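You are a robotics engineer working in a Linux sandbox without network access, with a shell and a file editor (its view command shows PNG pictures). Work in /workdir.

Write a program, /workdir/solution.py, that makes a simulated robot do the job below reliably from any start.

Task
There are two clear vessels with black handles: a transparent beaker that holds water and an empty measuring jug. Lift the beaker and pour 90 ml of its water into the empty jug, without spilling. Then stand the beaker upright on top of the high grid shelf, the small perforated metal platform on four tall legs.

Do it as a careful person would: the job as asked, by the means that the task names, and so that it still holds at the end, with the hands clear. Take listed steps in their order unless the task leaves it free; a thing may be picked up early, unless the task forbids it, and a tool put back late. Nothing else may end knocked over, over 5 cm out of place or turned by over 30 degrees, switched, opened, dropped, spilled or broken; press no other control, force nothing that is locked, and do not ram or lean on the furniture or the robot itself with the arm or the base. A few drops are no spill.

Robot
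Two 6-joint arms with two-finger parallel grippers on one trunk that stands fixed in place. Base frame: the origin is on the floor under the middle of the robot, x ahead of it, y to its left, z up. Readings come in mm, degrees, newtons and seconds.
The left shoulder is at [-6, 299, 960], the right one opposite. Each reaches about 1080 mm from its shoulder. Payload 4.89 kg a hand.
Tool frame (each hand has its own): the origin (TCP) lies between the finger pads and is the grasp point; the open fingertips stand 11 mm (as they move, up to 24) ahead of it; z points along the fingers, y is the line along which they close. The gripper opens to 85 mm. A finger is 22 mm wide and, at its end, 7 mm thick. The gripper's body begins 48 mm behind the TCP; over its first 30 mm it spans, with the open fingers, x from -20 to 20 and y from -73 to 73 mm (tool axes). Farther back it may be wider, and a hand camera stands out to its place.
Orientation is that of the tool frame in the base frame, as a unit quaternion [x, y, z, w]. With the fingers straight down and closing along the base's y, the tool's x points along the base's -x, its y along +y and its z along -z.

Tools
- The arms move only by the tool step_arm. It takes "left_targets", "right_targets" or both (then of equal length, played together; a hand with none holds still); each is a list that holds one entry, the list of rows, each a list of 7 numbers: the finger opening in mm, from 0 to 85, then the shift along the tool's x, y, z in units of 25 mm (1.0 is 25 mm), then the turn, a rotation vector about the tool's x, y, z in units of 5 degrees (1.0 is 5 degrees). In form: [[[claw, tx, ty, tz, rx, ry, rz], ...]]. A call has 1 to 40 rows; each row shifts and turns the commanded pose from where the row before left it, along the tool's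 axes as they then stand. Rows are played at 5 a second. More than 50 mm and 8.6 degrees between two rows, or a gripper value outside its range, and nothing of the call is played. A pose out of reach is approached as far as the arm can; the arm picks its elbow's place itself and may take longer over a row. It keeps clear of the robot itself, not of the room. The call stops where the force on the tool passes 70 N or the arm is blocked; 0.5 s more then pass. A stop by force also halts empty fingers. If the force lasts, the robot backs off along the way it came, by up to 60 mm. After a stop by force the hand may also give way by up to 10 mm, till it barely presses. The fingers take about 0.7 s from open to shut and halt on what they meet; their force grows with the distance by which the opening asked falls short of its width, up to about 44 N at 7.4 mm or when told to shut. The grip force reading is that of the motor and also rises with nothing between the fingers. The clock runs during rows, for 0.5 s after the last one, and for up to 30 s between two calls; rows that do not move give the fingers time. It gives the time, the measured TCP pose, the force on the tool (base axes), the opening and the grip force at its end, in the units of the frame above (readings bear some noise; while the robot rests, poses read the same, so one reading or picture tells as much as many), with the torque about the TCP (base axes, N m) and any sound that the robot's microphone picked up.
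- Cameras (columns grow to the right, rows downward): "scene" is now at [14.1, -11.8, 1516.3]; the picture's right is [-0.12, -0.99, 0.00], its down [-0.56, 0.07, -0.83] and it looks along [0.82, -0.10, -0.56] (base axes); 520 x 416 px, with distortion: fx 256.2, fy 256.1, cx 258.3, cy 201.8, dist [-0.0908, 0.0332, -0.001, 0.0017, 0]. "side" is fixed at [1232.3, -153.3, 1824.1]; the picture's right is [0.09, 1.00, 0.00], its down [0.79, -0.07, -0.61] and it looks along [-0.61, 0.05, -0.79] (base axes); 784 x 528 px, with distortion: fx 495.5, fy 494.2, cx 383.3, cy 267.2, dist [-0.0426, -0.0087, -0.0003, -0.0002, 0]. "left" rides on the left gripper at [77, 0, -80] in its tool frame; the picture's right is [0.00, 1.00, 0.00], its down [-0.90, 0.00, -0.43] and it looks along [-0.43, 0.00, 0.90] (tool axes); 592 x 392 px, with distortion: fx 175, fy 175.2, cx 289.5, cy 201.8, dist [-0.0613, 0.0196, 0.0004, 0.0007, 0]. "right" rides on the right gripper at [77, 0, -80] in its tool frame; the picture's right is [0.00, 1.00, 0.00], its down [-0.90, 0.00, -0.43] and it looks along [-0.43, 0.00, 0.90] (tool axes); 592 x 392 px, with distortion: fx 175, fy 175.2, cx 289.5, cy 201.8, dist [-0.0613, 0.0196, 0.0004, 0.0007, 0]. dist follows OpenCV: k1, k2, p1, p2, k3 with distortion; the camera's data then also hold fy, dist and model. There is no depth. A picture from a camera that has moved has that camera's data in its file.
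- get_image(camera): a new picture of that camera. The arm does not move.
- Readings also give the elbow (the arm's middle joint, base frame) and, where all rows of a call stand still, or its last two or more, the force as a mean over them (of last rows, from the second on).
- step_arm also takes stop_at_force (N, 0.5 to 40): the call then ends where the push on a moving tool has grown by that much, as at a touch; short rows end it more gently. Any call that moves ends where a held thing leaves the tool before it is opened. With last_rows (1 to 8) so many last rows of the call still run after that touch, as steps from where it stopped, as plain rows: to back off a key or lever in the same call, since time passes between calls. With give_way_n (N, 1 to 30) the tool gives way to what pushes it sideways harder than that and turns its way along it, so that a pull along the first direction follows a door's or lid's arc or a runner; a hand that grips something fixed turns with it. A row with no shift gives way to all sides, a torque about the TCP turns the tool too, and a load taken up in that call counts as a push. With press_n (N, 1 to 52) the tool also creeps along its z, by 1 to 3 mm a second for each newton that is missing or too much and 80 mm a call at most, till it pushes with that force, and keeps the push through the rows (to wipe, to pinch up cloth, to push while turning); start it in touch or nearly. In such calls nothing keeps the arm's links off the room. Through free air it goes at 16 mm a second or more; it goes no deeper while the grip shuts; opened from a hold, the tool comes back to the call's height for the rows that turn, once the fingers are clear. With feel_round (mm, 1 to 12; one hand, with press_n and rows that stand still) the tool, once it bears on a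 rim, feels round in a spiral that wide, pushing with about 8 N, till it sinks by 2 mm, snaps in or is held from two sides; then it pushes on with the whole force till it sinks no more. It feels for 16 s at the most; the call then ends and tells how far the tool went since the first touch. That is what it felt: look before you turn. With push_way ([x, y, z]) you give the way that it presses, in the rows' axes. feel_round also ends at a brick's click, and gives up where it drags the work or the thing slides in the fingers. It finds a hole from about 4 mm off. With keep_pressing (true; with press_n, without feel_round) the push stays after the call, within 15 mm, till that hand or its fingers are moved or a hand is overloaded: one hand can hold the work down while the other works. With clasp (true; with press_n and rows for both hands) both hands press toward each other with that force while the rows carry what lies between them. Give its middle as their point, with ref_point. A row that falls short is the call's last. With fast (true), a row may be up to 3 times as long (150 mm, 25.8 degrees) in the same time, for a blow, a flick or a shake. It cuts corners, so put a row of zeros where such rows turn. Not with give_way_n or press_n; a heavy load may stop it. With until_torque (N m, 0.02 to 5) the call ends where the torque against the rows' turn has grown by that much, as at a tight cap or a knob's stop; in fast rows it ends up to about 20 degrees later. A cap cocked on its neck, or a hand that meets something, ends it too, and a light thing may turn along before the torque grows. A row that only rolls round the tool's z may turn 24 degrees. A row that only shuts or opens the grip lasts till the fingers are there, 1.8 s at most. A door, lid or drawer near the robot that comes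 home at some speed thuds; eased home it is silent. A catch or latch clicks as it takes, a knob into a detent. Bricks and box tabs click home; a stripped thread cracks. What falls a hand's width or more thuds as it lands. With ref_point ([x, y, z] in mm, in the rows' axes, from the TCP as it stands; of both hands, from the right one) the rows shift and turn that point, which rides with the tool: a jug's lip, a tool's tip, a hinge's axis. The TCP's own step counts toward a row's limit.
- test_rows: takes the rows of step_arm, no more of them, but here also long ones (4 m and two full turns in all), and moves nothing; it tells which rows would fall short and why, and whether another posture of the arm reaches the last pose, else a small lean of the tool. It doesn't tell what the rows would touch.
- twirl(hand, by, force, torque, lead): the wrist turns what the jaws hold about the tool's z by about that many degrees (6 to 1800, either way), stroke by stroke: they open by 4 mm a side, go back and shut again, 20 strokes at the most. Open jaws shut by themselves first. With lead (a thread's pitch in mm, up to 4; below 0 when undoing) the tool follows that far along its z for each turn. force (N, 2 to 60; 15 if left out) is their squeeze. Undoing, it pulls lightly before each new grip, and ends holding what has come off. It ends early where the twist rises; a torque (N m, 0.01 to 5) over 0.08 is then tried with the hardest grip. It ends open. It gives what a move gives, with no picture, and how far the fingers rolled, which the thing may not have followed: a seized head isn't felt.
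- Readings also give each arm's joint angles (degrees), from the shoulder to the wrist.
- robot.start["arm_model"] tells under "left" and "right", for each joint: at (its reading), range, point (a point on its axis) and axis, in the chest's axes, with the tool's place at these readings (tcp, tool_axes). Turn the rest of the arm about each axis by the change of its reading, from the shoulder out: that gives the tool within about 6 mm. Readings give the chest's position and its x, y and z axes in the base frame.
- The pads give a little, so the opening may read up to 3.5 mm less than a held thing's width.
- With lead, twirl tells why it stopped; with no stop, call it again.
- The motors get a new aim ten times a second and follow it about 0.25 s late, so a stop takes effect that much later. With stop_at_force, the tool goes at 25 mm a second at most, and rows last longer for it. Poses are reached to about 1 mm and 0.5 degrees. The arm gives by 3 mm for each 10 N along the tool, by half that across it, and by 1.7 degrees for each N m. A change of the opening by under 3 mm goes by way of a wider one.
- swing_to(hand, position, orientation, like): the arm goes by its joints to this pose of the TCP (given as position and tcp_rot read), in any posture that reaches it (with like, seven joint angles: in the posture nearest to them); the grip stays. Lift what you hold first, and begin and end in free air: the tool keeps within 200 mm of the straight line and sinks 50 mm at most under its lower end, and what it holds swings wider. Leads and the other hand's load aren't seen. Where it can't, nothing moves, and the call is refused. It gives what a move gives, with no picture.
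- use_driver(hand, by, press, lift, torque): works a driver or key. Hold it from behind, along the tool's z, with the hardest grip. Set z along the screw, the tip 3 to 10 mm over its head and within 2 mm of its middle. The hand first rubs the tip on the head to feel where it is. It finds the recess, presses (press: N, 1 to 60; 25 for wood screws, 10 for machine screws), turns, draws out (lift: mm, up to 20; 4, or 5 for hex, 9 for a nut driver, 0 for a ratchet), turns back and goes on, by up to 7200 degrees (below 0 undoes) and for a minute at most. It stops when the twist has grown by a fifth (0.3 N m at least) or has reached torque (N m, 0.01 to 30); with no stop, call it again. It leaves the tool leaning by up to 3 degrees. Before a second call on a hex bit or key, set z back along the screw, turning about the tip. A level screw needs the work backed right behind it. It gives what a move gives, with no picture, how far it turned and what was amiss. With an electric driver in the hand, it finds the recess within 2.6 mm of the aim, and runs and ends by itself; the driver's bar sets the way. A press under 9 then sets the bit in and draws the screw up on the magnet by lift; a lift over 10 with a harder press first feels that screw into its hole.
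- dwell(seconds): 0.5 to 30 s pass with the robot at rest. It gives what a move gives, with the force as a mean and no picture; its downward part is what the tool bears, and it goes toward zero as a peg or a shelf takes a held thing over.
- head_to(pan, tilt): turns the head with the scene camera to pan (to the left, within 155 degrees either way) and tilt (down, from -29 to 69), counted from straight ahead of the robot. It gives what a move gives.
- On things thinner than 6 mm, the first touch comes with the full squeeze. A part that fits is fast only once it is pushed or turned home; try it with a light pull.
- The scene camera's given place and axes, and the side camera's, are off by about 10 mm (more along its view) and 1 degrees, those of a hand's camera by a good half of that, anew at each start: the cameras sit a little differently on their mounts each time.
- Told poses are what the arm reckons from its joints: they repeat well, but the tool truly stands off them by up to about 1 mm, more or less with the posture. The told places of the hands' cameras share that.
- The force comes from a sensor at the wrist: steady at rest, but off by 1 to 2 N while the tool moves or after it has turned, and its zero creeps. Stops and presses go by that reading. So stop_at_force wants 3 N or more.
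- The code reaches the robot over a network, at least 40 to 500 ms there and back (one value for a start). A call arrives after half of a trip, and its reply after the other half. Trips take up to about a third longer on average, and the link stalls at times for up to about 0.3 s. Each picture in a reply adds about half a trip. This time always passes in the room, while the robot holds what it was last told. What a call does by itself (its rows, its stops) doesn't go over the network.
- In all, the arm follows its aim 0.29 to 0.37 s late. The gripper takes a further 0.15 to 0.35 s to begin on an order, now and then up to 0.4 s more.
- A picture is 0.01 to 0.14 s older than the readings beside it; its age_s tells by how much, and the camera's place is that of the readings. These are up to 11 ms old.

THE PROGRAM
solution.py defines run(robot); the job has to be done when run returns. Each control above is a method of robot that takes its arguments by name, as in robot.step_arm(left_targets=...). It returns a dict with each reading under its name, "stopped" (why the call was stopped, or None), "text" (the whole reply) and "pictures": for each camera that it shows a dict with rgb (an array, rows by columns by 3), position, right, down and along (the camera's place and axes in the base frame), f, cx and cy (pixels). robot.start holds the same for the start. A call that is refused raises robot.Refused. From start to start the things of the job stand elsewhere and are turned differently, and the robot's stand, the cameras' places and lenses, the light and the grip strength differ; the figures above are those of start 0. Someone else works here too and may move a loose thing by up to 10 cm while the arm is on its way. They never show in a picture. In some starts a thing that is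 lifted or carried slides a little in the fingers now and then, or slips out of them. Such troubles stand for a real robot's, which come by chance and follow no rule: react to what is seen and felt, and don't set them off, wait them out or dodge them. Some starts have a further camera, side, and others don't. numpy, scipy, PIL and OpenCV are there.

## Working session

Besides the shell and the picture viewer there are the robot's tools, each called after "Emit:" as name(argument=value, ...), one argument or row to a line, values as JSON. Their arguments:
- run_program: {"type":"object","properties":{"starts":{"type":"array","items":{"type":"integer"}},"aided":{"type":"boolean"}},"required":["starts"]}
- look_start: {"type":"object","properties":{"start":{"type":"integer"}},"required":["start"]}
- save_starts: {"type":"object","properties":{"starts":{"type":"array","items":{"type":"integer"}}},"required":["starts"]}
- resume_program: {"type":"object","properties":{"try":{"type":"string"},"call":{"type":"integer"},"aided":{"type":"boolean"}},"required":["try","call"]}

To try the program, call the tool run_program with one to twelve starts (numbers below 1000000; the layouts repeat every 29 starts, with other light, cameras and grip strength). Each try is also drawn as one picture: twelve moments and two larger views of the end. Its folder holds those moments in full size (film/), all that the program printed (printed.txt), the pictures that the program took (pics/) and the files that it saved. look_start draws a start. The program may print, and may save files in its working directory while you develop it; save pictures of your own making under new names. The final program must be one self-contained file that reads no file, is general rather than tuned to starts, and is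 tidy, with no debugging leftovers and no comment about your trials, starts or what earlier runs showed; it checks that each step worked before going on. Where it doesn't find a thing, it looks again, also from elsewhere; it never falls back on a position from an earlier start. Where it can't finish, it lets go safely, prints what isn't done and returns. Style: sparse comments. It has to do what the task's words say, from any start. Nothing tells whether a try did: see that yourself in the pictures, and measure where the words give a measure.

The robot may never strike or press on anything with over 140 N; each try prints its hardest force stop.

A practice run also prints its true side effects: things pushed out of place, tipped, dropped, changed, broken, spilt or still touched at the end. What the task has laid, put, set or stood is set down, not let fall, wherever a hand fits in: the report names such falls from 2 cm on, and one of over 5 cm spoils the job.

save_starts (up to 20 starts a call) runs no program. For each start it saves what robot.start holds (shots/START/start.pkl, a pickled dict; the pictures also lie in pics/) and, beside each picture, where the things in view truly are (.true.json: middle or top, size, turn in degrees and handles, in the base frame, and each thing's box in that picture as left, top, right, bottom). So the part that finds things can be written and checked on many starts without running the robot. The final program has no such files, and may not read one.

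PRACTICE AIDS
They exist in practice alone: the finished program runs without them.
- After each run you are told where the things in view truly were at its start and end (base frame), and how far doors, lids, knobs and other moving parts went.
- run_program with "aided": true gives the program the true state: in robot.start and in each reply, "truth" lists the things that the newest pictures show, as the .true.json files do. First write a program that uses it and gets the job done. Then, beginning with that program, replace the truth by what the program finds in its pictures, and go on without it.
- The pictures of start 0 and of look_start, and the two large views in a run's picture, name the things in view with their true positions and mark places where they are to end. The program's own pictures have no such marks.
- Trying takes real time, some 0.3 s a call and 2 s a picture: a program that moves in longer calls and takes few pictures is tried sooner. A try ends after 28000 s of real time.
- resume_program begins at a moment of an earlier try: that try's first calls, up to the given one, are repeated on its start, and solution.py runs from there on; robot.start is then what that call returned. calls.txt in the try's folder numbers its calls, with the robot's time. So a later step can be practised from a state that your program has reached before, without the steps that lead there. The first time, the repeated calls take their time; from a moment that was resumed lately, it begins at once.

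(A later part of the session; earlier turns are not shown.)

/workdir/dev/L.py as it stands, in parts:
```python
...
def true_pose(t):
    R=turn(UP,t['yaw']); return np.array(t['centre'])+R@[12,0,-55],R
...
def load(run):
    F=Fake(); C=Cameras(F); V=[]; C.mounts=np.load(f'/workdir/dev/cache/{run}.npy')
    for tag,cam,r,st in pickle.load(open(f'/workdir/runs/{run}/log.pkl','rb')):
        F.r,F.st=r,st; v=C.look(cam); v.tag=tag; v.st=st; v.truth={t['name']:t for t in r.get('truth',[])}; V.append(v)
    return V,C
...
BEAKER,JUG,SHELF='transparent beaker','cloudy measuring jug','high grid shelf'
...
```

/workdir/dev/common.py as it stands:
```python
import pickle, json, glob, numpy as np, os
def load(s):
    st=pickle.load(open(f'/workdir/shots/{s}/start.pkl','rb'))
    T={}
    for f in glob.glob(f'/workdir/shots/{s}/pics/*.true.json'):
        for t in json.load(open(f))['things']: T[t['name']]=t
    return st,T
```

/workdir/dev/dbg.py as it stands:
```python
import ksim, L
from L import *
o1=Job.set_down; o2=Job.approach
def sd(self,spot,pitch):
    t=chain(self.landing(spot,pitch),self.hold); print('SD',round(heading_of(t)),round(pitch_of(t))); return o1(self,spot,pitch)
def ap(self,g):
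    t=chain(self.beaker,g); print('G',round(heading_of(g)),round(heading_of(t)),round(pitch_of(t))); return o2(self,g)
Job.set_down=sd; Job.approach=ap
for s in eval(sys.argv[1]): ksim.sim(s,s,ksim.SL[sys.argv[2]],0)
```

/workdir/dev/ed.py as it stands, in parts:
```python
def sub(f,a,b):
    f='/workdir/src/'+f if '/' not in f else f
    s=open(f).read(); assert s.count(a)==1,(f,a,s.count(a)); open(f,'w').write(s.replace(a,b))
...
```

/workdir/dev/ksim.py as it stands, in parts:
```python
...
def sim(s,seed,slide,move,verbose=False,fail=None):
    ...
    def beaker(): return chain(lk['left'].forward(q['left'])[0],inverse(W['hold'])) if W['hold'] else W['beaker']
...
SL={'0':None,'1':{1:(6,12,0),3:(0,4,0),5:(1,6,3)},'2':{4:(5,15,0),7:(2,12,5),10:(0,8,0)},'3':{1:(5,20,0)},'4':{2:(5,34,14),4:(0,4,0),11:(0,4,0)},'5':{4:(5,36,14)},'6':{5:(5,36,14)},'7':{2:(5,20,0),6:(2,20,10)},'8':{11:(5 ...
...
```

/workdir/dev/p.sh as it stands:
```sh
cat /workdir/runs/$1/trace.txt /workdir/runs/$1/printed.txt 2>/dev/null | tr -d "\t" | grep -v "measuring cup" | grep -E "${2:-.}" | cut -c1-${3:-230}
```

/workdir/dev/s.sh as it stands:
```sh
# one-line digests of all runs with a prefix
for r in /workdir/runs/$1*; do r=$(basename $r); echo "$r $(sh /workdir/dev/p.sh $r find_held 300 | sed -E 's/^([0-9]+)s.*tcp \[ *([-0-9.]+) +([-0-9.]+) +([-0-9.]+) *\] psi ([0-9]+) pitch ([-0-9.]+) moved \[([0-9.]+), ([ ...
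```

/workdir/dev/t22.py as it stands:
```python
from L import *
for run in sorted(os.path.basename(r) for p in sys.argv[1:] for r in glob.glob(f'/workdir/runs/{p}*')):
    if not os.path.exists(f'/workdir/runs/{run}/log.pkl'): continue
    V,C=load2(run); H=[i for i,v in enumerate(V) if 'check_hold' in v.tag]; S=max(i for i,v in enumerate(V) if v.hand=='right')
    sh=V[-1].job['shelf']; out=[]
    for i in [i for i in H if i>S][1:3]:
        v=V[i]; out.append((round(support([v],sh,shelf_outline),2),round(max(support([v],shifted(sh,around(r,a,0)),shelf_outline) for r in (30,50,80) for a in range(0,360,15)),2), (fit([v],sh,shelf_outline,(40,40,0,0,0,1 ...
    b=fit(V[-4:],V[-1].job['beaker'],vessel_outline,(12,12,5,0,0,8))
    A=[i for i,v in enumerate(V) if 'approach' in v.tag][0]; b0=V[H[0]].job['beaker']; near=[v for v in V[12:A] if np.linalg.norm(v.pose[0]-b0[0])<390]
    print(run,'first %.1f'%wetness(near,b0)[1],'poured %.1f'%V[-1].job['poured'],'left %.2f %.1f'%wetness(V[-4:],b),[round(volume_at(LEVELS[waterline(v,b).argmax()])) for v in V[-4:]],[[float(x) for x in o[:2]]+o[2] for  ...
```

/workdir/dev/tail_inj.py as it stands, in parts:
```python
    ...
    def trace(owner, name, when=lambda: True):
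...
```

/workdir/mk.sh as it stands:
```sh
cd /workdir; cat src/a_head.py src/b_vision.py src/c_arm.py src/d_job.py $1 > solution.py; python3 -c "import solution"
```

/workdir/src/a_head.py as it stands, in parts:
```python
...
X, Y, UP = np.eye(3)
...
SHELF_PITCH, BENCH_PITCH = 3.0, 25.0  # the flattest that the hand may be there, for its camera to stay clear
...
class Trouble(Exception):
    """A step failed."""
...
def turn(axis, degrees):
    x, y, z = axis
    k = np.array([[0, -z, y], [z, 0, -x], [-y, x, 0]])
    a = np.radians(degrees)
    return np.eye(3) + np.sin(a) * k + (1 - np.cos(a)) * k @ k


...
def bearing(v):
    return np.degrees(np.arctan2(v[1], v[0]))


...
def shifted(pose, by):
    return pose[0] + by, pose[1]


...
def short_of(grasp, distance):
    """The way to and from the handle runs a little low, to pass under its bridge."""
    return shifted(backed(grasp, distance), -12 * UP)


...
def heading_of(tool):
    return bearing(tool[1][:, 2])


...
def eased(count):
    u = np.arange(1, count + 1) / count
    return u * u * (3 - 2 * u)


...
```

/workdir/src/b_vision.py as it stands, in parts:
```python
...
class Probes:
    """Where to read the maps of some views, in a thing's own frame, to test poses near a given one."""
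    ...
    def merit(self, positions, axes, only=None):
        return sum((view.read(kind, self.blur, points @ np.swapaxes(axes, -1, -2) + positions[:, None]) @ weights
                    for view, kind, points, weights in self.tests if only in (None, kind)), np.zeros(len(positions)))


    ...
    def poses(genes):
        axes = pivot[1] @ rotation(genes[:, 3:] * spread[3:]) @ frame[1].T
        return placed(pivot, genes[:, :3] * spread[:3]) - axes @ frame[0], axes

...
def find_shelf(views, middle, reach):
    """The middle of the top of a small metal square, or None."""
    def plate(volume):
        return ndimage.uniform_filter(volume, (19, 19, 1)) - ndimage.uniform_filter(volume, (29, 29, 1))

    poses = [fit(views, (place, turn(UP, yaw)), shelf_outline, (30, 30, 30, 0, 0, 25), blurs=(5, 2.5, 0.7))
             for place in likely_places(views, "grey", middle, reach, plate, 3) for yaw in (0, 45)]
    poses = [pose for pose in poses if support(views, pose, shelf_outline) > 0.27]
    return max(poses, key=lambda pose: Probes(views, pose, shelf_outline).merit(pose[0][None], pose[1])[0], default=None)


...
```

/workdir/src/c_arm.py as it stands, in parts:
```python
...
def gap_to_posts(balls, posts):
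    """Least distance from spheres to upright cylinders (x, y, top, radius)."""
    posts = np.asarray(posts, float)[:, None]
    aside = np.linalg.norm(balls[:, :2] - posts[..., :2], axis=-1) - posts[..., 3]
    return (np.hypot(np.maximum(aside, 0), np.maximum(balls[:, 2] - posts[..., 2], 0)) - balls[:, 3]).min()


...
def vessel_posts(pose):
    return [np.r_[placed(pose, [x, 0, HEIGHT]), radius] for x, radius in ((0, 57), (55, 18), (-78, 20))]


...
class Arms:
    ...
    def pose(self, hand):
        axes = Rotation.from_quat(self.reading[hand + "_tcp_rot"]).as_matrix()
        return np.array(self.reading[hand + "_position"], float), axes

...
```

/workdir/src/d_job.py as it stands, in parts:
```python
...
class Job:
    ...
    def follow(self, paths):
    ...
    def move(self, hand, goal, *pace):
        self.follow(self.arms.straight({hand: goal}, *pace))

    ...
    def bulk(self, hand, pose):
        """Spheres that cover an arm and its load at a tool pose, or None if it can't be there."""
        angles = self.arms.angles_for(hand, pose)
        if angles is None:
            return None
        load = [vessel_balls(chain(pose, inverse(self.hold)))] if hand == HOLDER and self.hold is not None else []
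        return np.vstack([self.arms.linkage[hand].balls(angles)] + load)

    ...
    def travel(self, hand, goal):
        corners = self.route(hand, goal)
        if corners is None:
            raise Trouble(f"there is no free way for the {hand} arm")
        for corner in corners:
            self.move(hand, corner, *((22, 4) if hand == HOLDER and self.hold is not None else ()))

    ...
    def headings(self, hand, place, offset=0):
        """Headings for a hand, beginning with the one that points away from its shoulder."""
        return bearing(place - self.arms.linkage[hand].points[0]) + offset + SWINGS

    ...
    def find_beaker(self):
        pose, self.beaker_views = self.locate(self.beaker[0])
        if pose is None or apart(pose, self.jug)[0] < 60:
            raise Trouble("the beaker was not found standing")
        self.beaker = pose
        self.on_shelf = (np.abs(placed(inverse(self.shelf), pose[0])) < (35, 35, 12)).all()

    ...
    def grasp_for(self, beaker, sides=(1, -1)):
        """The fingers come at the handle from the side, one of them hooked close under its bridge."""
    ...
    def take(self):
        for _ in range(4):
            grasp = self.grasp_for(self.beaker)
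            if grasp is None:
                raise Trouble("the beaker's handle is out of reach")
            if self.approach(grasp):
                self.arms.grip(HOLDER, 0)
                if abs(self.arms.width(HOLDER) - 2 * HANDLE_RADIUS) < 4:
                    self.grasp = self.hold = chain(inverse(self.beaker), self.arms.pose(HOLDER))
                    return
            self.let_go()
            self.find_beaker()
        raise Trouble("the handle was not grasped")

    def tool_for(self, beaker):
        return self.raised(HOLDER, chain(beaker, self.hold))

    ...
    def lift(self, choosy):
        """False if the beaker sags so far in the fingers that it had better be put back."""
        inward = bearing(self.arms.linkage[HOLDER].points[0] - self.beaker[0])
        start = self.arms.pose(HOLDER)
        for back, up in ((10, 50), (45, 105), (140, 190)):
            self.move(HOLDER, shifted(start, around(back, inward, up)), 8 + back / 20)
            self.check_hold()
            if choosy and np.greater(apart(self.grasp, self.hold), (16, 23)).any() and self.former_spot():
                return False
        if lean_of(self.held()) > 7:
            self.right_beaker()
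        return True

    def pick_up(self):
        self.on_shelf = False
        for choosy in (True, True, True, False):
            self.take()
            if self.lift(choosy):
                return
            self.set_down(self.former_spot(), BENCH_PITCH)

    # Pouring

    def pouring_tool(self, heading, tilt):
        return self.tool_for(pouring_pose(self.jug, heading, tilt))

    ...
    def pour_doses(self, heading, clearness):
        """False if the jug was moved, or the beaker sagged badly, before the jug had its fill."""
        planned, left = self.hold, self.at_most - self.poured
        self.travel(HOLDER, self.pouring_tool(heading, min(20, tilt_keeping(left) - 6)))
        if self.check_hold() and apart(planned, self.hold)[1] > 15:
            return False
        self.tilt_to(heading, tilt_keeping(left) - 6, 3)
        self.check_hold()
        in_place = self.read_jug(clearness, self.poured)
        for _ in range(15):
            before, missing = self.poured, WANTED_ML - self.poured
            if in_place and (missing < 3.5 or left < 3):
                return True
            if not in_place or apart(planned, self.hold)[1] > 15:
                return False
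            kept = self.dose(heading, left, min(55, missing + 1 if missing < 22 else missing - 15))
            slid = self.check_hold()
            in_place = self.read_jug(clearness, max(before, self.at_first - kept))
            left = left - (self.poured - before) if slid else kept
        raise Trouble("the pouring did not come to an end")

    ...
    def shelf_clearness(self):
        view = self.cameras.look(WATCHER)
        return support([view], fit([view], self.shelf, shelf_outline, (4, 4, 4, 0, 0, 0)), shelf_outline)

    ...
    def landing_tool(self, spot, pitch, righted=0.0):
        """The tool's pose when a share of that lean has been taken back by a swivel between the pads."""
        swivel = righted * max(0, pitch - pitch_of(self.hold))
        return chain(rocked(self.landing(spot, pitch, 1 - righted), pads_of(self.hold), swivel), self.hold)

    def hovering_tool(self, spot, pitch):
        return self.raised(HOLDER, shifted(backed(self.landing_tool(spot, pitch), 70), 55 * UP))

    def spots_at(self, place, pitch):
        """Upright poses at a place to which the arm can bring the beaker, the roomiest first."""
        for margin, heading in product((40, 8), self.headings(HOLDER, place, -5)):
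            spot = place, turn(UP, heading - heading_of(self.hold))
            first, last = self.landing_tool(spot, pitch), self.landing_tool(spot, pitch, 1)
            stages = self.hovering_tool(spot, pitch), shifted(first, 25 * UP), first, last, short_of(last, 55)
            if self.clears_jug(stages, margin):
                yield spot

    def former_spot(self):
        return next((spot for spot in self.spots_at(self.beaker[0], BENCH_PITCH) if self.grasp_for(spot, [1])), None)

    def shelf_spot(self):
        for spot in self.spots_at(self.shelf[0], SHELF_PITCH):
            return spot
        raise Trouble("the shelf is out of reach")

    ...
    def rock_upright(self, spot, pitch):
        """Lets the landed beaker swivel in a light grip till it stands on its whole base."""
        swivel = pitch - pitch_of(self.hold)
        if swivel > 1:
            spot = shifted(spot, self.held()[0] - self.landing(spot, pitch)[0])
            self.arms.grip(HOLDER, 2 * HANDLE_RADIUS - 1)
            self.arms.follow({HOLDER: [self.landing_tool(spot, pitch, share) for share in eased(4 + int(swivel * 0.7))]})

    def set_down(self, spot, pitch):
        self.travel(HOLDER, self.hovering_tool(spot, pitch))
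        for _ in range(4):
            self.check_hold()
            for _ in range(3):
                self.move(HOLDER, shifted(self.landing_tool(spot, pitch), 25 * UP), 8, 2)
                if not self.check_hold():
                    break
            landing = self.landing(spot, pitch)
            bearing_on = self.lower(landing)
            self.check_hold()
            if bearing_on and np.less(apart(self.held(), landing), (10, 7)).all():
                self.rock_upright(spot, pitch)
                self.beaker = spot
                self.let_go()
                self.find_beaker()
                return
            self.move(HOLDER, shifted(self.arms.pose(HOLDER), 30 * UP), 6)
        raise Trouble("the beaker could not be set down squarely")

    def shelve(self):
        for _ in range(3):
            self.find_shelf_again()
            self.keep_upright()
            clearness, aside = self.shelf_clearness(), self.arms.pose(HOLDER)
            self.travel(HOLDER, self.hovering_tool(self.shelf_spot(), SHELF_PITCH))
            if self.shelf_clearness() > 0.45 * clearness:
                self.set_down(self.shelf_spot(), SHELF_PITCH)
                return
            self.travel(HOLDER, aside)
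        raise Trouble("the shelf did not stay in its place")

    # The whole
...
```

```bash
cd /workdir && cat dev/ed.py && python3 - <<'E'
import sys; sys.path.insert(0,'dev')
from ed import *
f='src/d_job.py'
sub(f,'((10, 50), (45, 105), (140, 190))','((3, 45), (40, 105), (140, 190))')
sub(f,'''        for choosy in (True, True, True, False):
            self.take()
            if self.lift(choosy):
                return
            self.set_down(self.former_spot(), BENCH_PITCH)
''','''        self.take()
        for _ in range(3):
            if self.lift(choosy=True):
                return
            if not self.set_down(self.former_spot(), BENCH_PITCH):
                break
            self.take()
        self.lift(choosy=False)
''')
sub(f,'def spots_at(self, place, pitch):','def spots_at(self, place, pitch, headings):')
sub(f,'product((40, 8), self.headings(HOLDER, place, -5))','product((40, 8), headings)')
sub(f,'''        return next((spot for spot in self.spots_at(self.beaker[0], BENCH_PITCH) if self.grasp_for(spot, [1])), None)
''','''        """Where the beaker stood, with its handle turned toward the robot; or None."""
        spots = self.spots_at(self.beaker[0], BENCH_PITCH, self.headings(HOLDER, self.beaker[0], 25)[:5])
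        return next((spot for spot in spots if self.grasp_for(spot, [1])), None)
''')
sub(f,'self.spots_at(self.shelf[0], SHELF_PITCH):','self.spots_at(self.shelf[0], SHELF_PITCH, self.headings(HOLDER, self.shelf[0], -5)):')
sub(f,'''    def set_down(self, spot, pitch):
''','''    def set_down(self, spot, pitch):
        """False, with the beaker still in the hand, if it does not come to stand squarely."""
''')
sub(f,'''                self.find_beaker()
                return
            self.move(HOLDER, shifted(self.arms.pose(HOLDER), 30 * UP), 6)
        raise Trouble("the beaker could not be set down squarely")
''','''                self.find_beaker()
                return True
            self.move(HOLDER, shifted(self.arms.pose(HOLDER), 30 * UP), 6)
        return False
''')
sub(f,'''            if self.shelf_clearness() > 0.45 * clearness:
                self.set_down(self.shelf_spot(), SHELF_PITCH)
                return
            self.travel(HOLDER, aside)
        raise Trouble("the shelf did not stay in its place")
''','''            if self.shelf_clearness() > 0.45 * clearness and self.set_down(self.shelf_spot(), SHELF_PITCH):
                return
            self.travel(HOLDER, aside)
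        raise Trouble("the beaker could not be set down squarely on the shelf")
''')
sub(f,'''            self.arms.follow({HOLDER: [self.landing_tool(spot, pitch, share) for share in eased(4 + int(swivel * 0.7))]})
''','''            shares = eased(4 + int(swivel * 0.7))
            self.arms.follow({HOLDER: [self.landing_tool(spot, pitch, share) for share in shares]})
''')
E
sh mk.sh dev/tail.py; awk 'length>120{print FILENAME": "FNR": "length}' src/*.py; cat dev/kall.sh; cat dev/ksim.py
```

```text
def sub(f,a,b):
    f='/workdir/src/'+f if '/' not in f else f
    s=open(f).read(); assert s.count(a)==1,(f,a,s.count(a)); open(f,'w').write(s.replace(a,b))
def span(f,a,b,new):
    f='/workdir/src/'+f if '/' not in f else f
    s=open(f).read(); assert s.count(a)==1,(a,s.count(a)); i=s.index(a); j=s.index(b,i) if b else len(s); open(f,'w').write(s[:i]+new+s[j:])
src/b_vision.py: 289: 121
# all slide kinds; prints only lines that look bad, plus minima
cd /workdir/dev
(for k in 0 1 2 3 4; do python3 ksim.py "range($1+$k%3,$1+29,3)" $k $2 | sed "s/^/S$k /"; done) > k1.txt &
(for k in 5 6 7 8 9; do python3 ksim.py "range($1+$k%3,$1+29,3)" $k $2| sed "s/^/S$k /"; done) > k2.txt; wait
cat k1.txt k2.txt | python3 -c "
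import sys,re
M={}
for l in sys.stdin:
    d={k:int(v) for k,v in re.findall(r'(arms|conv|jug|shelf|lip|fold|elbow) (-?\d+)',l)}
    for k in d: M.setdefault(l[:2],{})[k]=min(d[k],M.get(l[:2],{}).get(k,999))
    if 'Stop' in l or 'Not' in l or min(d.get(k,99) for k in('arms','conv','jug','shelf'))<10: print(l.strip())
for k in M: print(k,M[k])"
# kinematic rehearsal of the planning with perfect sight
import common, traceback, L
from L import *
import io, contextlib
def sim(s,seed,slide,move,verbose=False,fail=None):
    rng=np.random.default_rng(seed); st,T=common.load(s); off=T[BEAKER]['centre'][1]+131
    W=dict(jug=true_pose(T[JUG]),beaker=true_pose(T[BEAKER]),shelf=(np.array([631,-352+off,1041.]),np.eye(3)),hold=None,water=150.,t=0,n=0)
    lk={h:Linkage(st,h) for h in HANDS}; q={h:lk[h].home.copy() for h in HANDS}; wid=dict(left=85,right=85); M={}
    def note(k,v):
        if v<M.get(k,(1e9,))[0]: M[k]=(round(float(v)),[f.name for f in traceback.extract_stack() if 'd_job' in f.filename and f.name not in('follow','move','travel')][-1])
    def beaker(): return chain(lk['left'].forward(q['left'])[0],inverse(W['hold'])) if W['hold'] else W['beaker']
    def reading():
        r={'stopped':None,'t':W['t']}
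        for h in HANDS:
            p=lk[h].forward(q[h])[0]; r[h+'_position']=p[0]; r[h+'_tcp_rot']=Rotation.from_matrix(p[1]).as_quat(); r[h+'_width']=wid[h]; r[h+'_joint angles']=np.insert(q[h],2,0)
        return r
    class R:
        start=st
        class Refused(Exception): pass
        def dwell(s,seconds): W['t']+=seconds; return reading()
        def step_arm(s,stop_at_force=None,**k):
            rows={h:k[h+'_targets'][0] for h in HANDS if h+'_targets' in k}; P={h:lk[h].forward(q[h])[0] for h in rows}; W['t']+=1
            for i in range(len(next(iter(rows.values())))):
                W['t']+=.2
                for h in rows:
                    r=np.array(rows[h][i]); assert np.linalg.norm(r[1:4])<2 and np.linalg.norm(r[4:])<1.72
                    P[h]=chain(P[h],(r[1:4]*25,rotation(r[4:]*5))); a=lk[h].solve(P[h],q[h])
                    if a is not None: note('rate',-np.abs(a-q[h]).max()); q[h]=a
                    else: note('short',-apart(P[h],lk[h].forward(q[h])[0])[0])
                    note('fold',90-wrist_fold(q[h])); note('elbow',q[h][2])
                    if h=='left' and r[0]==0 and not W['hold']: W['hold']=chain(inverse(W['beaker']),P[h])
                    if h=='left' and r[0]>0 and W['hold']:
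                        b=beaker(); k=around(42.3,heading_of(W['hold']),0),turn(UP,heading_of(W['hold'])); W['beaker']=rocked(b,k,-lean_of(b)); W['hold']=None; W['puts']=W.get('puts',0)+1
                    wid[h]=max(r[0],17.6)
                B={h:lk[h].balls(q[h]) for h in HANDS}
                note('shelf',gap_to_posts(np.vstack(list(B.values())),[np.r_[W['shelf'][0],100]]))
                if W['hold']:
                    B['left']=np.vstack([B['left'],vessel_balls(beaker())]); t=tilt_of(beaker())
                    if t>30 and volume_kept(t)<W['water']: W['water']=volume_kept(t); note('lip',970-placed(beaker(),LIP)[2])
                A=np.vstack(list(B.values()))
                note('arms',gap_to_balls(*B.values())); note('jug',gap_to_posts(A,vessel_posts(W['jug'])))
                for lo,hi in (((645,540+off,900),(765,1400,1050)),((545,570+off,860),(800,800,990)),((520,850+off,900),(700,950+off,1090))):
                    note('conv',(np.linalg.norm(A[:,:3]-np.clip(A[:,:3],lo,hi),axis=1)-A[:,3]).min())
                if stop_at_force and W['hold'] and beaker()[0][2]-42.3*np.sin(np.radians(lean_of(beaker())))<(1041 if beaker()[0][2]>1000 else 891): return {**reading(),'stopped':'touch'}
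            return reading()
    class V: pass
    def look(self,hand): v=V(); v.tool=self.arms.pose(hand); v.hand=hand; return v
    def fv(views,middle,reach,least):
        if move and views[0].hand=='right' and not W.get('moved'):
            W['moved']=1
            while True:
                p=W['jug'][0]+around(rng.uniform(50,100),rng.uniform(0,360),0)
                if p[0]>570 and p[1]-off<330: break
            W['jug']=p,W['jug'][1]@turn(UP,rng.uniform(-25,25))
        return sorted([W['jug'],W['beaker']],key=lambda p:np.linalg.norm(p[0]-middle)*(least>.05))
    def fh(view,e):
        W['n']+=1
        if slide and W['n'] in slide:
            G=HANDLE+20*UP,turn(UP,bearing(W['hold'][1][:,2])); d,p,y=slide[W['n']]
            W['hold']=chain(inverse(chain(chain(G,(-d*UP,turn(Y,p)@turn(UP,y))),inverse(G))),W['hold'])
        return None if fail and W['n']>=fail else beaker()
    Cameras.look=look; Cameras.calibrate=lambda s,v:None; Cameras.table_height=lambda s:868.
    L.find_vessels=fv; L.find_held=fh; L.find_shelf=lambda *a:W['shelf']; L.fit=lambda v,p,*a,**k:p; L.support=lambda *a:.3
    L.wetness=lambda v,p:(.8,150) if p is W['beaker'] else (.1,0); L.waterline=lambda v,p:.7*np.exp(-(volume_at(LEVELS)-150+W['water'])**2/50)*(W['water']<140)
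    o=io.StringIO()
    with contextlib.redirect_stdout(o): run(R())
    print(s,W['jug'][0][:2].round(),f"{W['t']:.0f}s puts {W.get('puts')}",' '.join(f'{k} {v[0]}'+(f'({v[1][:7]})' if k not in('lip',) else '') for k,v in sorted(M.items())),'|',o.getvalue().replace('\n',' ').replace('The jug holds about',''),flush=True)
SL={'0':None,'1':{1:(6,12,0),3:(0,4,0),5:(1,6,3)},'2':{4:(5,15,0),7:(2,12,5),10:(0,8,0)},'3':{1:(5,20,0)},'4':{2:(5,34,14),4:(0,4,0),11:(0,4,0)},'5':{4:(5,36,14)},'6':{5:(5,36,14)},'7':{2:(5,20,0),6:(2,20,10)},'8':{11:(5,36,14)},'9':{2:(5,20,0),10:(2,25,10)},'A':{2:(3,43,26)},'B':{3:(4,26,6)}}
if __name__=='__main__':
    for s in eval(sys.argv[1]): sim(s%29,s,SL[sys.argv[2]],int(sys.argv[3]),fail=int(sys.argv[4]) if len(sys.argv)>4 else None)
```

```bash
cd /workdir && python3 - <<'E'
import sys; sys.path.insert(0,'dev')
from ed import *
sub('src/b_vision.py','''    return max(poses, key=lambda pose: Probes(views, pose, shelf_outline).merit(pose[0][None], pose[1])[0], default=None)
''','''    merits = [Probes(views, pose, shelf_outline).merit(pose[0][None], pose[1])[0] for pose in poses]
    return poses[np.argmax(merits)] if poses else None
''')
E
sh mk.sh dev/tail.py; cd dev; (python3 ksim.py 'range(29)' 0 0 > k1.txt &) ; time python3 ksim.py 'range(0,29,2)' A 0 > k2.txt; sleep 20; cat k1.txt; echo; cat k2.txt
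```

```text
0 [718. 203.] 196s puts 1 arms 54(tilt_to) conv 74(pour_do) elbow 13(look_fr) fold 48(set_up) jug 23(right_b) lip -49 rate -14(approac) shelf 62(let_go) |  92 ml. 
1 [655. 300.] 198s puts 1 arms 54(tilt_to) conv 96(set_up) elbow 30(survey) fold 47(set_up) jug 22(right_b) lip -50 rate -13(survey) shelf 62(let_go) |  92 ml. 
2 [636. 292.] 199s puts 1 arms 48(right_b) conv 107(set_up) elbow 29(look_fr) fold 42(look_fr) jug 22(right_b) lip -42 rate -13(survey) shelf 62(let_go) |  92 ml. 
3 [750. 274.] 197s puts 1 arms 51(right_b) conv 65(pour_do) elbow 30(survey) fold 48(set_up) jug 22(right_b) lip -42 rate -13(survey) shelf 62(let_go) |  92 ml. 
4 [716. 280.] 196s puts 1 arms 51(right_b) conv 97(pour_do) elbow 30(survey) fold 46(set_up) jug 22(right_b) lip -42 rate -13(survey) shelf 62(let_go) |  92 ml. 
5 [696. 177.] 195s puts 1 arms 40(tilt_to) conv 85(pour_do) elbow 12(look_fr) fold 47(set_up) jug 23(right_b) lip -49 rate -14(approac) shelf 62(let_go) |  92 ml. 
6 [771. 221.] 194s puts 1 arms 48(right_b) conv 84(pour_do) elbow 30(survey) fold 47(look_fr) jug 22(right_b) lip -43 rate -13(survey) shelf 50(look_fr) |  92 ml. 
7 [703. 327.] 199s puts 1 arms 50(tilt_to) conv 70(pour_do) elbow 30(survey) fold 51(tilt_to) jug 22(right_b) lip -42 rate -13(survey) shelf 62(let_go) |  92 ml. 
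8 [737. 232.] 195s puts 1 arms 57(right_b) conv 83(pour_do) elbow 30(survey) fold 48(set_up) jug 18(pour_do) lip -61 rate -13(survey) shelf 62(let_go) |  92 ml. 
9 [745. 232.] 195s puts 1 arms 47(tilt_to) conv 81(pour_do) elbow 30(survey) fold 48(set_up) jug 24(pour_do) lip -52 rate -13(survey) shelf 62(let_go) |  92 ml. 
10 [624. 241.] 198s puts 1 arms 51(right_b) conv 104(set_up) elbow 30(survey) fold 46(set_up) jug 22(right_b) lip -42 rate -13(survey) shelf 62(let_go) |  92 ml. 
11 [682. 146.] 192s puts 1 arms 51(right_b) conv 93(pour_do) elbow 13(look_fr) fold 47(set_up) jug 22(right_b) lip -42 rate -13(approac) shelf 62(let_go) |  92 ml. 
12 [750. 241.] 196s puts 1 arms 51(right_b) conv 76(pour_do) elbow 30(survey) fold 49(set_up) jug 22(right_b) lip -42 rate -13(survey) shelf 62(let_go) |  92 ml. 
13 [788. 219.] 195s puts 1 arms 58(right_b) conv 85(pour_do) elbow 30(survey) fold 51(set_up) jug 19(pour_do) lip -59 rate -13(survey) shelf 61(look_fr) |  92 ml. 
14 [740. 260.] 197s puts 1 arms 51(right_b) conv 72(pour_do) elbow 30(survey) fold 48(set_up) jug 22(right_b) lip -42 rate -13(survey) shelf 62(let_go) |  92 ml. 
15 [691. 158.] 193s puts 1 arms 51(right_b) conv 88(pour_do) elbow 13(look_fr) fold 47(set_up) jug 22(right_b) lip -42 rate -14(approac) shelf 62(let_go) |  92 ml. 
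16 [666. 272.] 196s puts 1 arms 57(tilt_to) conv 116(set_up) elbow 30(survey) fold 49(set_up) jug 18(pour_do) lip -59 rate -13(survey) shelf 62(let_go) |  92 ml. 
17 [604. 161.] 195s puts 1 arms 57(right_b) conv 125(pour_do) elbow 12(look_fr) fold 47(set_up) jug 17(tilt_to) lip -62 rate -14(approac) shelf 62(let_go) |  92 ml. 
18 [698. 164.] 193s puts 1 arms 51(right_b) conv 85(pour_do) elbow 12(look_fr) fold 47(set_up) jug 22(right_b) lip -42 rate -14(approac) shelf 62(let_go) |  92 ml. 
19 [763. 231.] 195s puts 1 arms 58(right_b) conv 81(pour_do) elbow 30(survey) fold 49(set_up) jug 19(pour_do) lip -59 rate -13(survey) shelf 62(let_go) |  92 ml. 
20 [748. 264.] 197s puts 1 arms 51(right_b) conv 69(pour_do) elbow 30(survey) fold 48(set_up) jug 22(right_b) lip -42 rate -13(survey) shelf 62(let_go) |  92 ml. 
21 [719. 222.] 195s puts 1 arms 57(right_b) conv 89(pour_do) elbow 30(survey) fold 47(set_up) jug 18(pour_do) lip -59 rate -13(survey) shelf 62(let_go) |  92 ml. 
22 [773. 235.] 196s puts 1 arms 51(right_b) conv 78(pour_do) elbow 30(survey) fold 50(set_up) jug 22(right_b) lip -42 rate -13(survey) shelf 62(let_go) |  92 ml. 
23 [764. 182.] 194s puts 1 arms 51(right_b) conv 76(pour_do) elbow 13(look_fr) fold 50(set_up) jug 22(right_b) lip -42 rate -14(approac) shelf 62(let_go) |  92 ml. 
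24 [789. 269.] 195s puts 1 arms 58(right_b) conv 89(pour_do) elbow 30(survey) fold 50(set_up) jug 19(pour_do) lip -59 rate -13(survey) shelf 56(look_fr) |  92 ml. 
25 [758. 223.] 194s puts 1 arms 51(right_b) conv 82(pour_do) elbow 30(survey) fold 49(set_up) jug 22(right_b) lip -42 rate -13(survey) shelf 62(let_go) |  92 ml. 
26 [685. 222.] 195s puts 1 arms 52(right_b) conv 111(set_up) elbow 30(survey) fold 51(tilt_to) jug 22(right_b) lip -42 rate -13(survey) shelf 62(let_go) |  92 ml. 
27 [724. 278.] 197s puts 1 arms 51(right_b) conv 61(set_up) elbow 30(survey) fold 47(set_up) jug 22(right_b) lip -42 rate -13(survey) shelf 62(let_go) |  92 ml. 
28 [592. 236.] 198s puts 1 arms 55(tilt_to) conv 119(set_up) elbow 30(survey) fold 44(set_up) jug 19(pour_do) lip -59 rate -13(survey) shelf 62(let_go) |  92 ml. 

0 [718. 203.] 264s puts 1 arms 24(tilt_to) conv 92(set_up) elbow 13(look_fr) fold 29(set_up) jug 24(tilt_to) lip -42 rate -14(approac) shelf 32(rock_up) |  92 ml. 
2 [636. 292.] 266s puts 2 arms 48(right_b) conv 107(set_up) elbow 29(look_fr) fold 41(approac) jug 22(right_b) lip -42 rate -13(survey) shelf 24(approac) |  92 ml. 
4 [716. 280.] 264s puts 2 arms 51(right_b) conv 97(pour_do) elbow 30(survey) fold 41(approac) jug 22(right_b) lip -42 rate -13(survey) shelf 24(approac) |  92 ml. 
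6 [771. 221.] 263s puts 2 arms 48(right_b) conv 84(pour_do) elbow 26(lift) fold 41(approac) jug 22(right_b) lip -43 rate -13(survey) shelf 33(approac) |  92 ml. 
8 [737. 232.] 264s puts 2 arms 57(right_b) conv 83(pour_do) elbow 27(lift) fold 41(approac) jug 18(pour_do) lip -61 rate -13(survey) shelf 33(approac) |  92 ml. 
10 [624. 241.] 265s puts 2 arms 51(right_b) conv 104(set_up) elbow 26(lift) fold 41(approac) jug 22(right_b) lip -42 rate -13(survey) shelf 33(approac) |  92 ml. 
12 [750. 241.] 262s puts 2 arms 51(right_b) conv 76(pour_do) elbow 29(look_fr) fold 47(approac) jug 22(right_b) lip -42 rate -13(survey) shelf 62(let_go) |  92 ml. 
14 [740. 260.] 264s puts 2 arms 51(right_b) conv 72(pour_do) elbow 29(look_fr) fold 47(approac) jug 22(right_b) lip -42 rate -13(survey) shelf 62(let_go) |  92 ml. 
16 [666. 272.] 264s puts 2 arms 57(tilt_to) conv 116(set_up) elbow 30(survey) fold 41(approac) jug 18(pour_do) lip -59 rate -13(survey) shelf 24(approac) |  92 ml. 
18 [698. 164.] 204s puts 1 arms 26(tilt_to) conv 97(set_up) elbow 12(look_fr) fold 52(set_up) jug 24(tilt_to) lip -42 rate -14(approac) shelf 32(rock_up) |  92 ml. 
20 [748. 264.] 264s puts 2 arms 51(right_b) conv 69(pour_do) elbow 29(look_fr) fold 47(approac) jug 22(right_b) lip -42 rate -13(survey) shelf 62(let_go) |  92 ml. 
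22 [773. 235.] 263s puts 2 arms 51(right_b) conv 78(pour_do) elbow 29(look_fr) fold 47(approac) jug 22(right_b) lip -42 rate -13(survey) shelf 62(let_go) |  92 ml. 
24 [789. 269.] 264s puts 2 arms 58(right_b) conv 89(pour_do) elbow 30(survey) fold 41(approac) jug 19(pour_do) lip -59 rate -13(survey) shelf 24(approac) |  92 ml. 
26 [685. 222.] 263s puts 2 arms 52(right_b) conv 111(set_up) elbow 26(lift) fold 41(approac) jug 22(right_b) lip -42 rate -13(survey) shelf 33(approac) |  92 ml. 
28 [592. 236.] 265s puts 2 arms 55(tilt_to) conv 119(set_up) elbow 26(lift) fold 41(approac) jug 19(pour_do) lip -59 rate -13(survey) shelf 33(approac) |  92 ml. 
real	1m25.910s
user	1m24.543s
sys	0m0.207s
```

```bash
cd /workdir/dev; python3 dbg.py '[0,18,17,2]' A; python3 - <<'E'
import common
from L import *
for s in range(29):
    st,T=common.load(s); b=true_pose(T[BEAKER]); j=true_pose(T[JUG]); print(s,b[0].round(),round(bearing(b[1][:,0])),j[0].round(),round(bearing(j[1][:,0])))
E
```

```text
0 [718. 203.] 264s puts 1 arms 24(tilt_to) conv 92(set_up) elbow 13(look_fr) fold 29(set_up) jug 24(tilt_to) lip -42 rate -14(approac) shelf 32(rock_up) | G 63 -50 37 SD -60 3  92 ml. 
18 [698. 164.] 204s puts 1 arms 26(tilt_to) conv 97(set_up) elbow 12(look_fr) fold 52(set_up) jug 24(tilt_to) lip -42 rate -14(approac) shelf 32(rock_up) | G 63 -50 37 SD -60 3  92 ml. 
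17 [604. 161.] 208s puts 1 arms 56(tilt_to) conv 144(set_up) elbow 12(look_fr) fold 41(look_fr) jug 24(tilt_to) lip -42 rate -14(approac) shelf 32(rock_up) | G 63 -50 37 SD -50 3  92 ml. 
2 [636. 292.] 266s puts 2 arms 48(right_b) conv 107(set_up) elbow 29(look_fr) fold 41(approac) jug 22(right_b) lip -42 rate -13(survey) shelf 24(approac) | G 63 -50 37 SD 5 19 G 63 31 37 SD -57 37  92 ml. 
0 [ 938. -192.  891.] -113 [718. 203. 860.] 79
1 [938. -92. 891.] -113 [655. 300. 860.] 111
2 [938. -92. 891.] -113 [636. 292. 860.] 67
3 [ 938. -142.  891.] -113 [750. 274. 860.] 180
4 [938. -92. 891.] -113 [716. 280. 860.] -156
5 [ 938. -192.  891.] -113 [696. 177. 860.] -124
6 [ 938. -142.  891.] -113 [771. 221. 860.] -125
7 [938. -92. 891.] -113 [703. 327. 860.] 2
8 [ 938. -142.  891.] -113 [737. 232. 860.] -76
9 [ 938. -142.  891.] -113 [745. 232. 860.] -115
10 [ 938. -142.  891.] -113 [624. 241. 860.] 0
11 [ 938. -192.  891.] -113 [682. 146. 860.] 5
12 [ 938. -142.  891.] -113 [750. 241. 860.] 172
13 [ 938. -142.  891.] -113 [788. 219. 860.] -103
14 [ 938. -142.  891.] -113 [740. 260. 860.] 10
15 [ 938. -192.  891.] -113 [691. 158. 860.] -3
16 [938. -92. 891.] -113 [666. 272. 860.] -90
17 [ 938. -192.  891.] -113 [604. 161. 860.] -89
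18 [ 938. -192.  891.] -113 [698. 164. 860.] -156
19 [ 938. -142.  891.] -113 [763. 231. 860.] -71
20 [ 938. -142.  891.] -113 [748. 264. 860.] -6
21 [ 938. -142.  891.] -113 [719. 222. 860.] -75
22 [ 938. -142.  891.] -113 [773. 235. 860.] -45
23 [ 938. -192.  891.] -113 [764. 182. 860.] -50
24 [938. -92. 891.] -113 [789. 269. 860.] -100
25 [ 938. -142.  891.] -113 [758. 223. 860.] -169
26 [ 938. -142.  891.] -113 [685. 222. 860.] 178
27 [ 938. -142.  891.] -113 [724. 278. 860.] -5
28 [ 938. -142.  891.] -113 [592. 236. 860.] -98
```

```bash
cd /workdir/dev; cat > t30.py <<'E'
import ksim, L
from L import *
def fs(self):
    for heading in self.headings(HOLDER, self.beaker[0], 25)[:5]:
        pitch=BENCH_PITCH
        spot = self.beaker[0], turn(UP, heading - heading_of(self.hold))
        first, last = self.landing_tool(spot, pitch), self.landing_tool(spot, pitch, 1)
        stages = self.hovering_tool(spot, pitch), shifted(first, 25 * UP), first, last, short_of(last, 55)
        B=[self.bulk(HOLDER,s) for s in stages]
        print(round(heading), round(bearing(spot[1][:,0])), [None if b is None else round(gap_to_posts(b,vessel_posts(self.jug))) for b in B], self.grasp_for(spot,[1]) is not None, file=sys.stderr)
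    raise Trouble('x')
Job.former_spot=fs
for k in 'AB':
  for s in (0,17,2): ksim.sim(s,s,ksim.SL[k],0)
E
python3 t30.py 2>&1 | cut -c1-100
```

```text
-10 -47 [138, 37, 20, 1, 14] True
-20 -57 [131, 18, -3, -29, -15] True
0 -37 [159, 63, 51, 49, 65] False
-30 -67 [129, 15, -8, -31, -19] True
10 -27 [189, None, 76, 98, 118] False
0 [718. 203.] 112s puts 1 arms 108(look_fr) conv 138(look_fr) elbow 13(look_fr) fold 55(set_dow) jug
-10 -47 [141, 35, 15, 6, 5] True
-20 -57 [126, 32, 12, -1, -13] True
0 -37 [147, 34, 17, 23, 40] False
-30 -67 [112, 32, 12, -1, -14] True
10 -27 [147, None, 12, 45, 76] False
17 [604. 161.] 113s puts 1 arms 108(look_fr) conv 145(look_fr) elbow 12(look_fr) fold 56(look_fr) ju
-5 -42 [148, 60, 43, 31, 20] True
-15 -52 [138, 50, 30, 9, -11] True
5 -32 [172, 77, 62, 64, 73] True
-25 -62 [132, 40, 20, -11, -20] True
15 -22 [192, 95, 82, 96, 122] True
2 [636. 292.] 113s puts 1 arms 138(survey) conv 169(look_fr) elbow 30(survey) fold 47(right_b) jug 5
-10 -67 [136, 31, 12, -11, -5] True
-20 -77 [132, 23, -1, -24, -19] True
0 -57 [153, 54, 39, 29, 40] True
-30 -87 [128, 21, -1, -28, -19] True
10 -47 [182, 83, 71, 74, 92] True
0 [718. 203.] 108s puts 1 arms 108(look_fr) conv 138(look_fr) elbow 13(look_fr) fold 53(set_dow) jug
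-10 -67 [142, 42, 22, 8, 4] True
-20 -77 [134, 40, 19, 1, -5] True
0 -57 [149, 45, 26, 14, 26] True
-30 -87 [124, 40, 20, 6, 1] True
10 -47 [159, 49, 32, 31, 59] True
17 [604. 161.] 109s puts 1 arms 108(look_fr) conv 145(look_fr) elbow 12(look_fr) fold 53(set_dow) ju
-5 -62 [144, 59, 41, 23, 14] True
-15 -72 [136, 52, 33, 12, -10] True
5 -52 [163, 74, 57, 49, 57] True
-25 -82 [132, 42, 22, -2, -18] True
15 -42 [192, 94, 80, 79, 103] True
2 [636. 292.] 108s puts 1 arms 138(survey) conv 164(right_b) elbow 30(survey) fold 45(right_b) jug 5
```

```bash
cd /workdir && sh mk.sh dev/tail_inj.py
```

```text
(no output)
```

Emit:
run_program(
  starts=[162,173],
  aided=true,
)

```text
start 162: the program ran to its end; ended at 577 s after 237 calls; force stops 0; side effects: none; picture: runs/026_start162/film.png
truly, at the start (base frame, mm): transparent beaker middle [943.0, -181.0, 946.0], turned -113.0 degrees; cloudy measuring jug middle [604.0, 173.0, 915.0], turned -89.0 degrees; high grid shelf top [631.0, -402.0, 1041.0], turned 0.0 degrees
truly, at the end (base frame, mm): transparent beaker middle [636.0, -389.0, 1096.0], turned -123.0 degrees; cloudy measuring jug middle [604.0, 173.0, 915.0], turned -89.0 degrees; high grid shelf top [631.0, -402.0, 1041.0], turned 0.0 degrees
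truly, parts that move: wax paper box lid turns from 0 (shut) to 130 (open) degrees: 18.6 at the start, 18.6 to 18.6 on the way, 18.6 at the end; upright clamp handle slides from 0 (shut) to -43 (open) mm: 0 at the start, 0 to 0 on the way, 0 at the end; upright clamp screw turns from 0 (shut) to 3700 (open) degrees: 7.3 at the start, 7.3 to 7.3 on the way, 7.3 at the end; upright clamp pad slides from -58 (shut) to 42 (open) mm: 0.1 at the start, 0.1 to 0.1 on the way, 0.1 at the end
89.33207495397298 True True

start 173: the program ran to its end; ended at 633 s after 223 calls; force stops 0; side effects: none; picture: runs/026_start173/film.png
truly, at the start (base frame, mm): transparent beaker middle [943.0, -131.0, 946.0], turned -113.0 degrees; cloudy measuring jug middle [594.0, 248.0, 915.0], turned -98.0 degrees; high grid shelf top [631.0, -352.0, 1041.0], turned 0.0 degrees
truly, at the end (base frame, mm): transparent beaker middle [637.0, -341.0, 1096.0], turned -121.0 degrees; cloudy measuring jug middle [594.0, 248.0, 915.0], turned -98.0 degrees; high grid shelf top [631.0, -352.0, 1041.0], turned 0.0 degrees
truly, parts that move: wax paper box lid turns from 0 (shut) to 130 (open) degrees: 18.6 at the start, 18.6 to 18.6 on the way, 18.6 at the end; upright clamp handle slides from 0 (shut) to -43 (open) mm: 0 at the start, 0 to 0 on the way, 0 at the end; upright clamp screw turns from 0 (shut) to 3700 (open) degrees: 7.3 at the start, 7.3 to 7.3 on the way, 7.3 at the end; upright clamp pad slides from -58 (shut) to 42 (open) mm: 0.1 at the start, 0.1 to 0.1 on the way, 0.1 at the end
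95.07553752489973 True True
```

```bash
cd /workdir && sh mk.sh dev/tail.py; sh dev/s.sh 026; cd dev; python3 t22.py 026; sh p.sh 026_start173 'dose|read_jug|INJ' 200
```

```text
026_start162 [#1 x-1 z83 psi63 p37]  ml: 0.11 440.9ml,0.55 43.5ml,0.58 81.3ml,0.58 81.3ml,0.55 81.3ml,0.58 81.3ml,0.58 81.3ml,0.57 81.3ml,0.55 89.3ml, shelf 0.35 0 0.35 0.35  red 0.20
82s #22 approach[, <[-85.5   0.   83. ] yaw -117.0 lean 127.0>] -> False
INJ slipped
026_start173 [#1 x-1 z82 psi63 p37]  ml: 0.16 464.2ml,0.80 43.5ml,0.86 74.6ml,0.85 74.6ml,0.86 74.6ml,0.83 82.5ml,0.81 95.1ml, shelf 0.34 0 0.34 0.34  red 0.12
98s #22 approach[, <[-85.5   0.   83. ] yaw -117.0 lean 127.0>] -> False
INJ slipped
026_start162 first 148.3 poured 89.3 left 0.72 61.1 [58, 60, 60, 67] [[-0.01, 0.08, -2.0, 5.0], [0.07, 0.19, 11.0, 8.0]]
026_start173 first 150.8 poured 95.1 left 0.52 55.6 [51, 57, 56, 58] [[-0.0, 0.07, -2.0, 4.0], [0.08, 0.17, 7.0, 7.0]]
INJ shift [-10.6  43.7   0. ]
309s #54 support[read_jug] -> 0.13
309s #54 waterline[read_jug] -> peak 0.16 464.2ml
309s #54 read_jug[, 0.13, 0.00] -> True poured 0.0 lip 79
332s #55 dose[, -81.83, 165.77, 55] -> 109.80
332s #57 support[read_jug] -> 0.13
332s #57 waterline[read_jug] -> peak 0.80 43.5ml
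332s #57 read_jug[, 0.13, 40.97] -> True poured 43.5 lip 66
354s #58 dose[, -81.83, 109.80, 31.47] -> 78.00
INJ slipped
416s #69 support[read_jug] -> 0.12
416s #69 waterline[read_jug] -> peak 0.86 74.6ml
416s #69 read_jug[, 0.12, 43.53] -> True poured 74.6 lip 70
439s #70 dose[, -82.37, 122.24, 16.44] -> 104.91
439s #72 support[read_jug] -> 0.11
439s #72 waterline[read_jug] -> peak 0.85 74.6ml
439s #72 read_jug[, 0.12, 74.56] -> True poured 74.6 lip 64
461s #73 dose[, -82.37, 104.91, 16.44] -> 87.74
461s #75 support[read_jug] -> 0.12
461s #75 waterline[read_jug] -> peak 0.86 74.6ml
461s #75 read_jug[, 0.12, 74.56] -> True poured 74.6 lip 60
482s #76 dose[, -82.37, 87.74, 16.44] -> 70.27
482s #78 support[read_jug] -> 0.12
482s #78 waterline[read_jug] -> peak 0.83 82.5ml
482s #78 read_jug[, 0.12, 80.51] -> True poured 82.5 lip 56
504s #79 dose[, -82.37, 70.27, 8.51] -> 61.88
504s #81 support[read_jug] -> 0.11
504s #81 waterline[read_jug] -> peak 0.81 95.1ml
504s #81 read_jug[, 0.12, 88.90] -> True poured 95.1 lip 54
```

```bash
cd /workdir && cat > dev/t31.py <<'E'
import re,sys,glob
for pre in sys.argv[1:]:
  for r in sorted(glob.glob(f'/workdir/runs/{pre}*/trace.txt')):
    out=[];k=None
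    for l in open(r):
        m=re.search(r'dose\[, \S+ (\S+), (\S+)\] -> (\S+)',l)
        if m: k=float(m[3]); a=float(m[2])
        m=re.search(r'read_jug.*poured (\S+)',l)
        if m and k is not None: p=float(m[1]); out.append(f'(+{a:.0f}: {p:.1f} off {150-p-k:+.1f})'); k=None
    print(r.split('/')[3],' '.join(out))
E
python3 dev/t31.py 01 02
```

```text
021_start116 (+55: 46.8 off -10.6) (+28: 70.1 off -9.6) (+21: 90.5 off -9.5)
021_start120 (+55: 44.6 off -6.1) (+30: 74.6 off -6.1) (+16: 91.6 off -8.8)
021_start127 (+55: 44.6 off -3.2) (+30: 74.6 off -4.4) (+16: 84.8 off +0.7) (+6: 93.9 off -0.0)
021_start131 (+55: 38.1 off +3.4) (+37: 76.8 off +0.1) (+14: 92.8 off -0.7)
021_start135 (+55: 45.7 off -3.7) (+29: 74.6 off -3.3) (+16: 90.5 off -3.0)
021_start139 (+55: 42.4 off -1.4) (+33: 74.6 off -1.7) (+16: 91.6 off -2.2)
024_start127 (+55: 41.4 off -0.3) (+34: 76.8 off -3.6) (+14: 76.8 off -3.6) (+14: 89.3 off -1.4)
024_start15 (+55: 41.4 off -2.6) (+34: 73.4 off -1.3) (+18: 88.2 off -1.8)
024_start19 (+55: 43.5 off -2.3) (+31: 72.3 off -0.4) (+19: 89.3 off +0.6)
024_start2 (+55: 43.5 off -4.3) (+31: 75.7 off -6.5) (+15: 90.5 off -6.6)
024_start4 (+55: 46.8 off -1.9) (+28: 76.8 off -4.5) (+14: 90.5 off -5.4)
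024_start8 (+55: 47.9 off -4.5) (+27: 74.6 off -4.1) (+16: 93.9 off -6.5)
025_start145 (+55: 42.4 off -4.7) (+33: 71.2 off -2.5) (+20: 71.2 off -21.6) (+20: 73.4 off -5.5) (+18: 87.0 off -2.9)
025_start152 (+55: 45.7 off -1.4) (+29: 79.1 off -4.8) (+12: 79.1 off -33.9) (+12: 79.1 off -23.0) (+12: 79.1 off -10.9) (+12: 84.8 off -3.0) (+6: 92.8 off -3.4)
025_start162 
025_start173 
026_start162 (+55: 42.4 off -0.3) (+33: 81.3 off -4.5) (+10: 81.3 off -46.0) (+10: 81.3 off -36.3) (+10: 81.3 off -28.9) (+10: 81.3 off -18.1) (+10: 81.3 off -9.1) (+10: 89.3 off -7.3)
026_start173 (+55: 43.5 off -3.3) (+31: 74.6 off -2.6) (+16: 74.6 off -29.5) (+16: 74.6 off -12.3) (+16: 82.5 off -2.8) (+9: 95.1 off -7.0)
```

```bash
cd /workdir && python3 - <<'E'
import sys; sys.path.insert(0,'dev')
from ed import *
f='src/d_job.py'
sub(f,'missing < 3.5 or','missing < 3 or')
sub(f,'missing + 1 if missing < 22','missing if missing < 22')
E
sh mk.sh dev/tail.py
```

```text
(no output)
```

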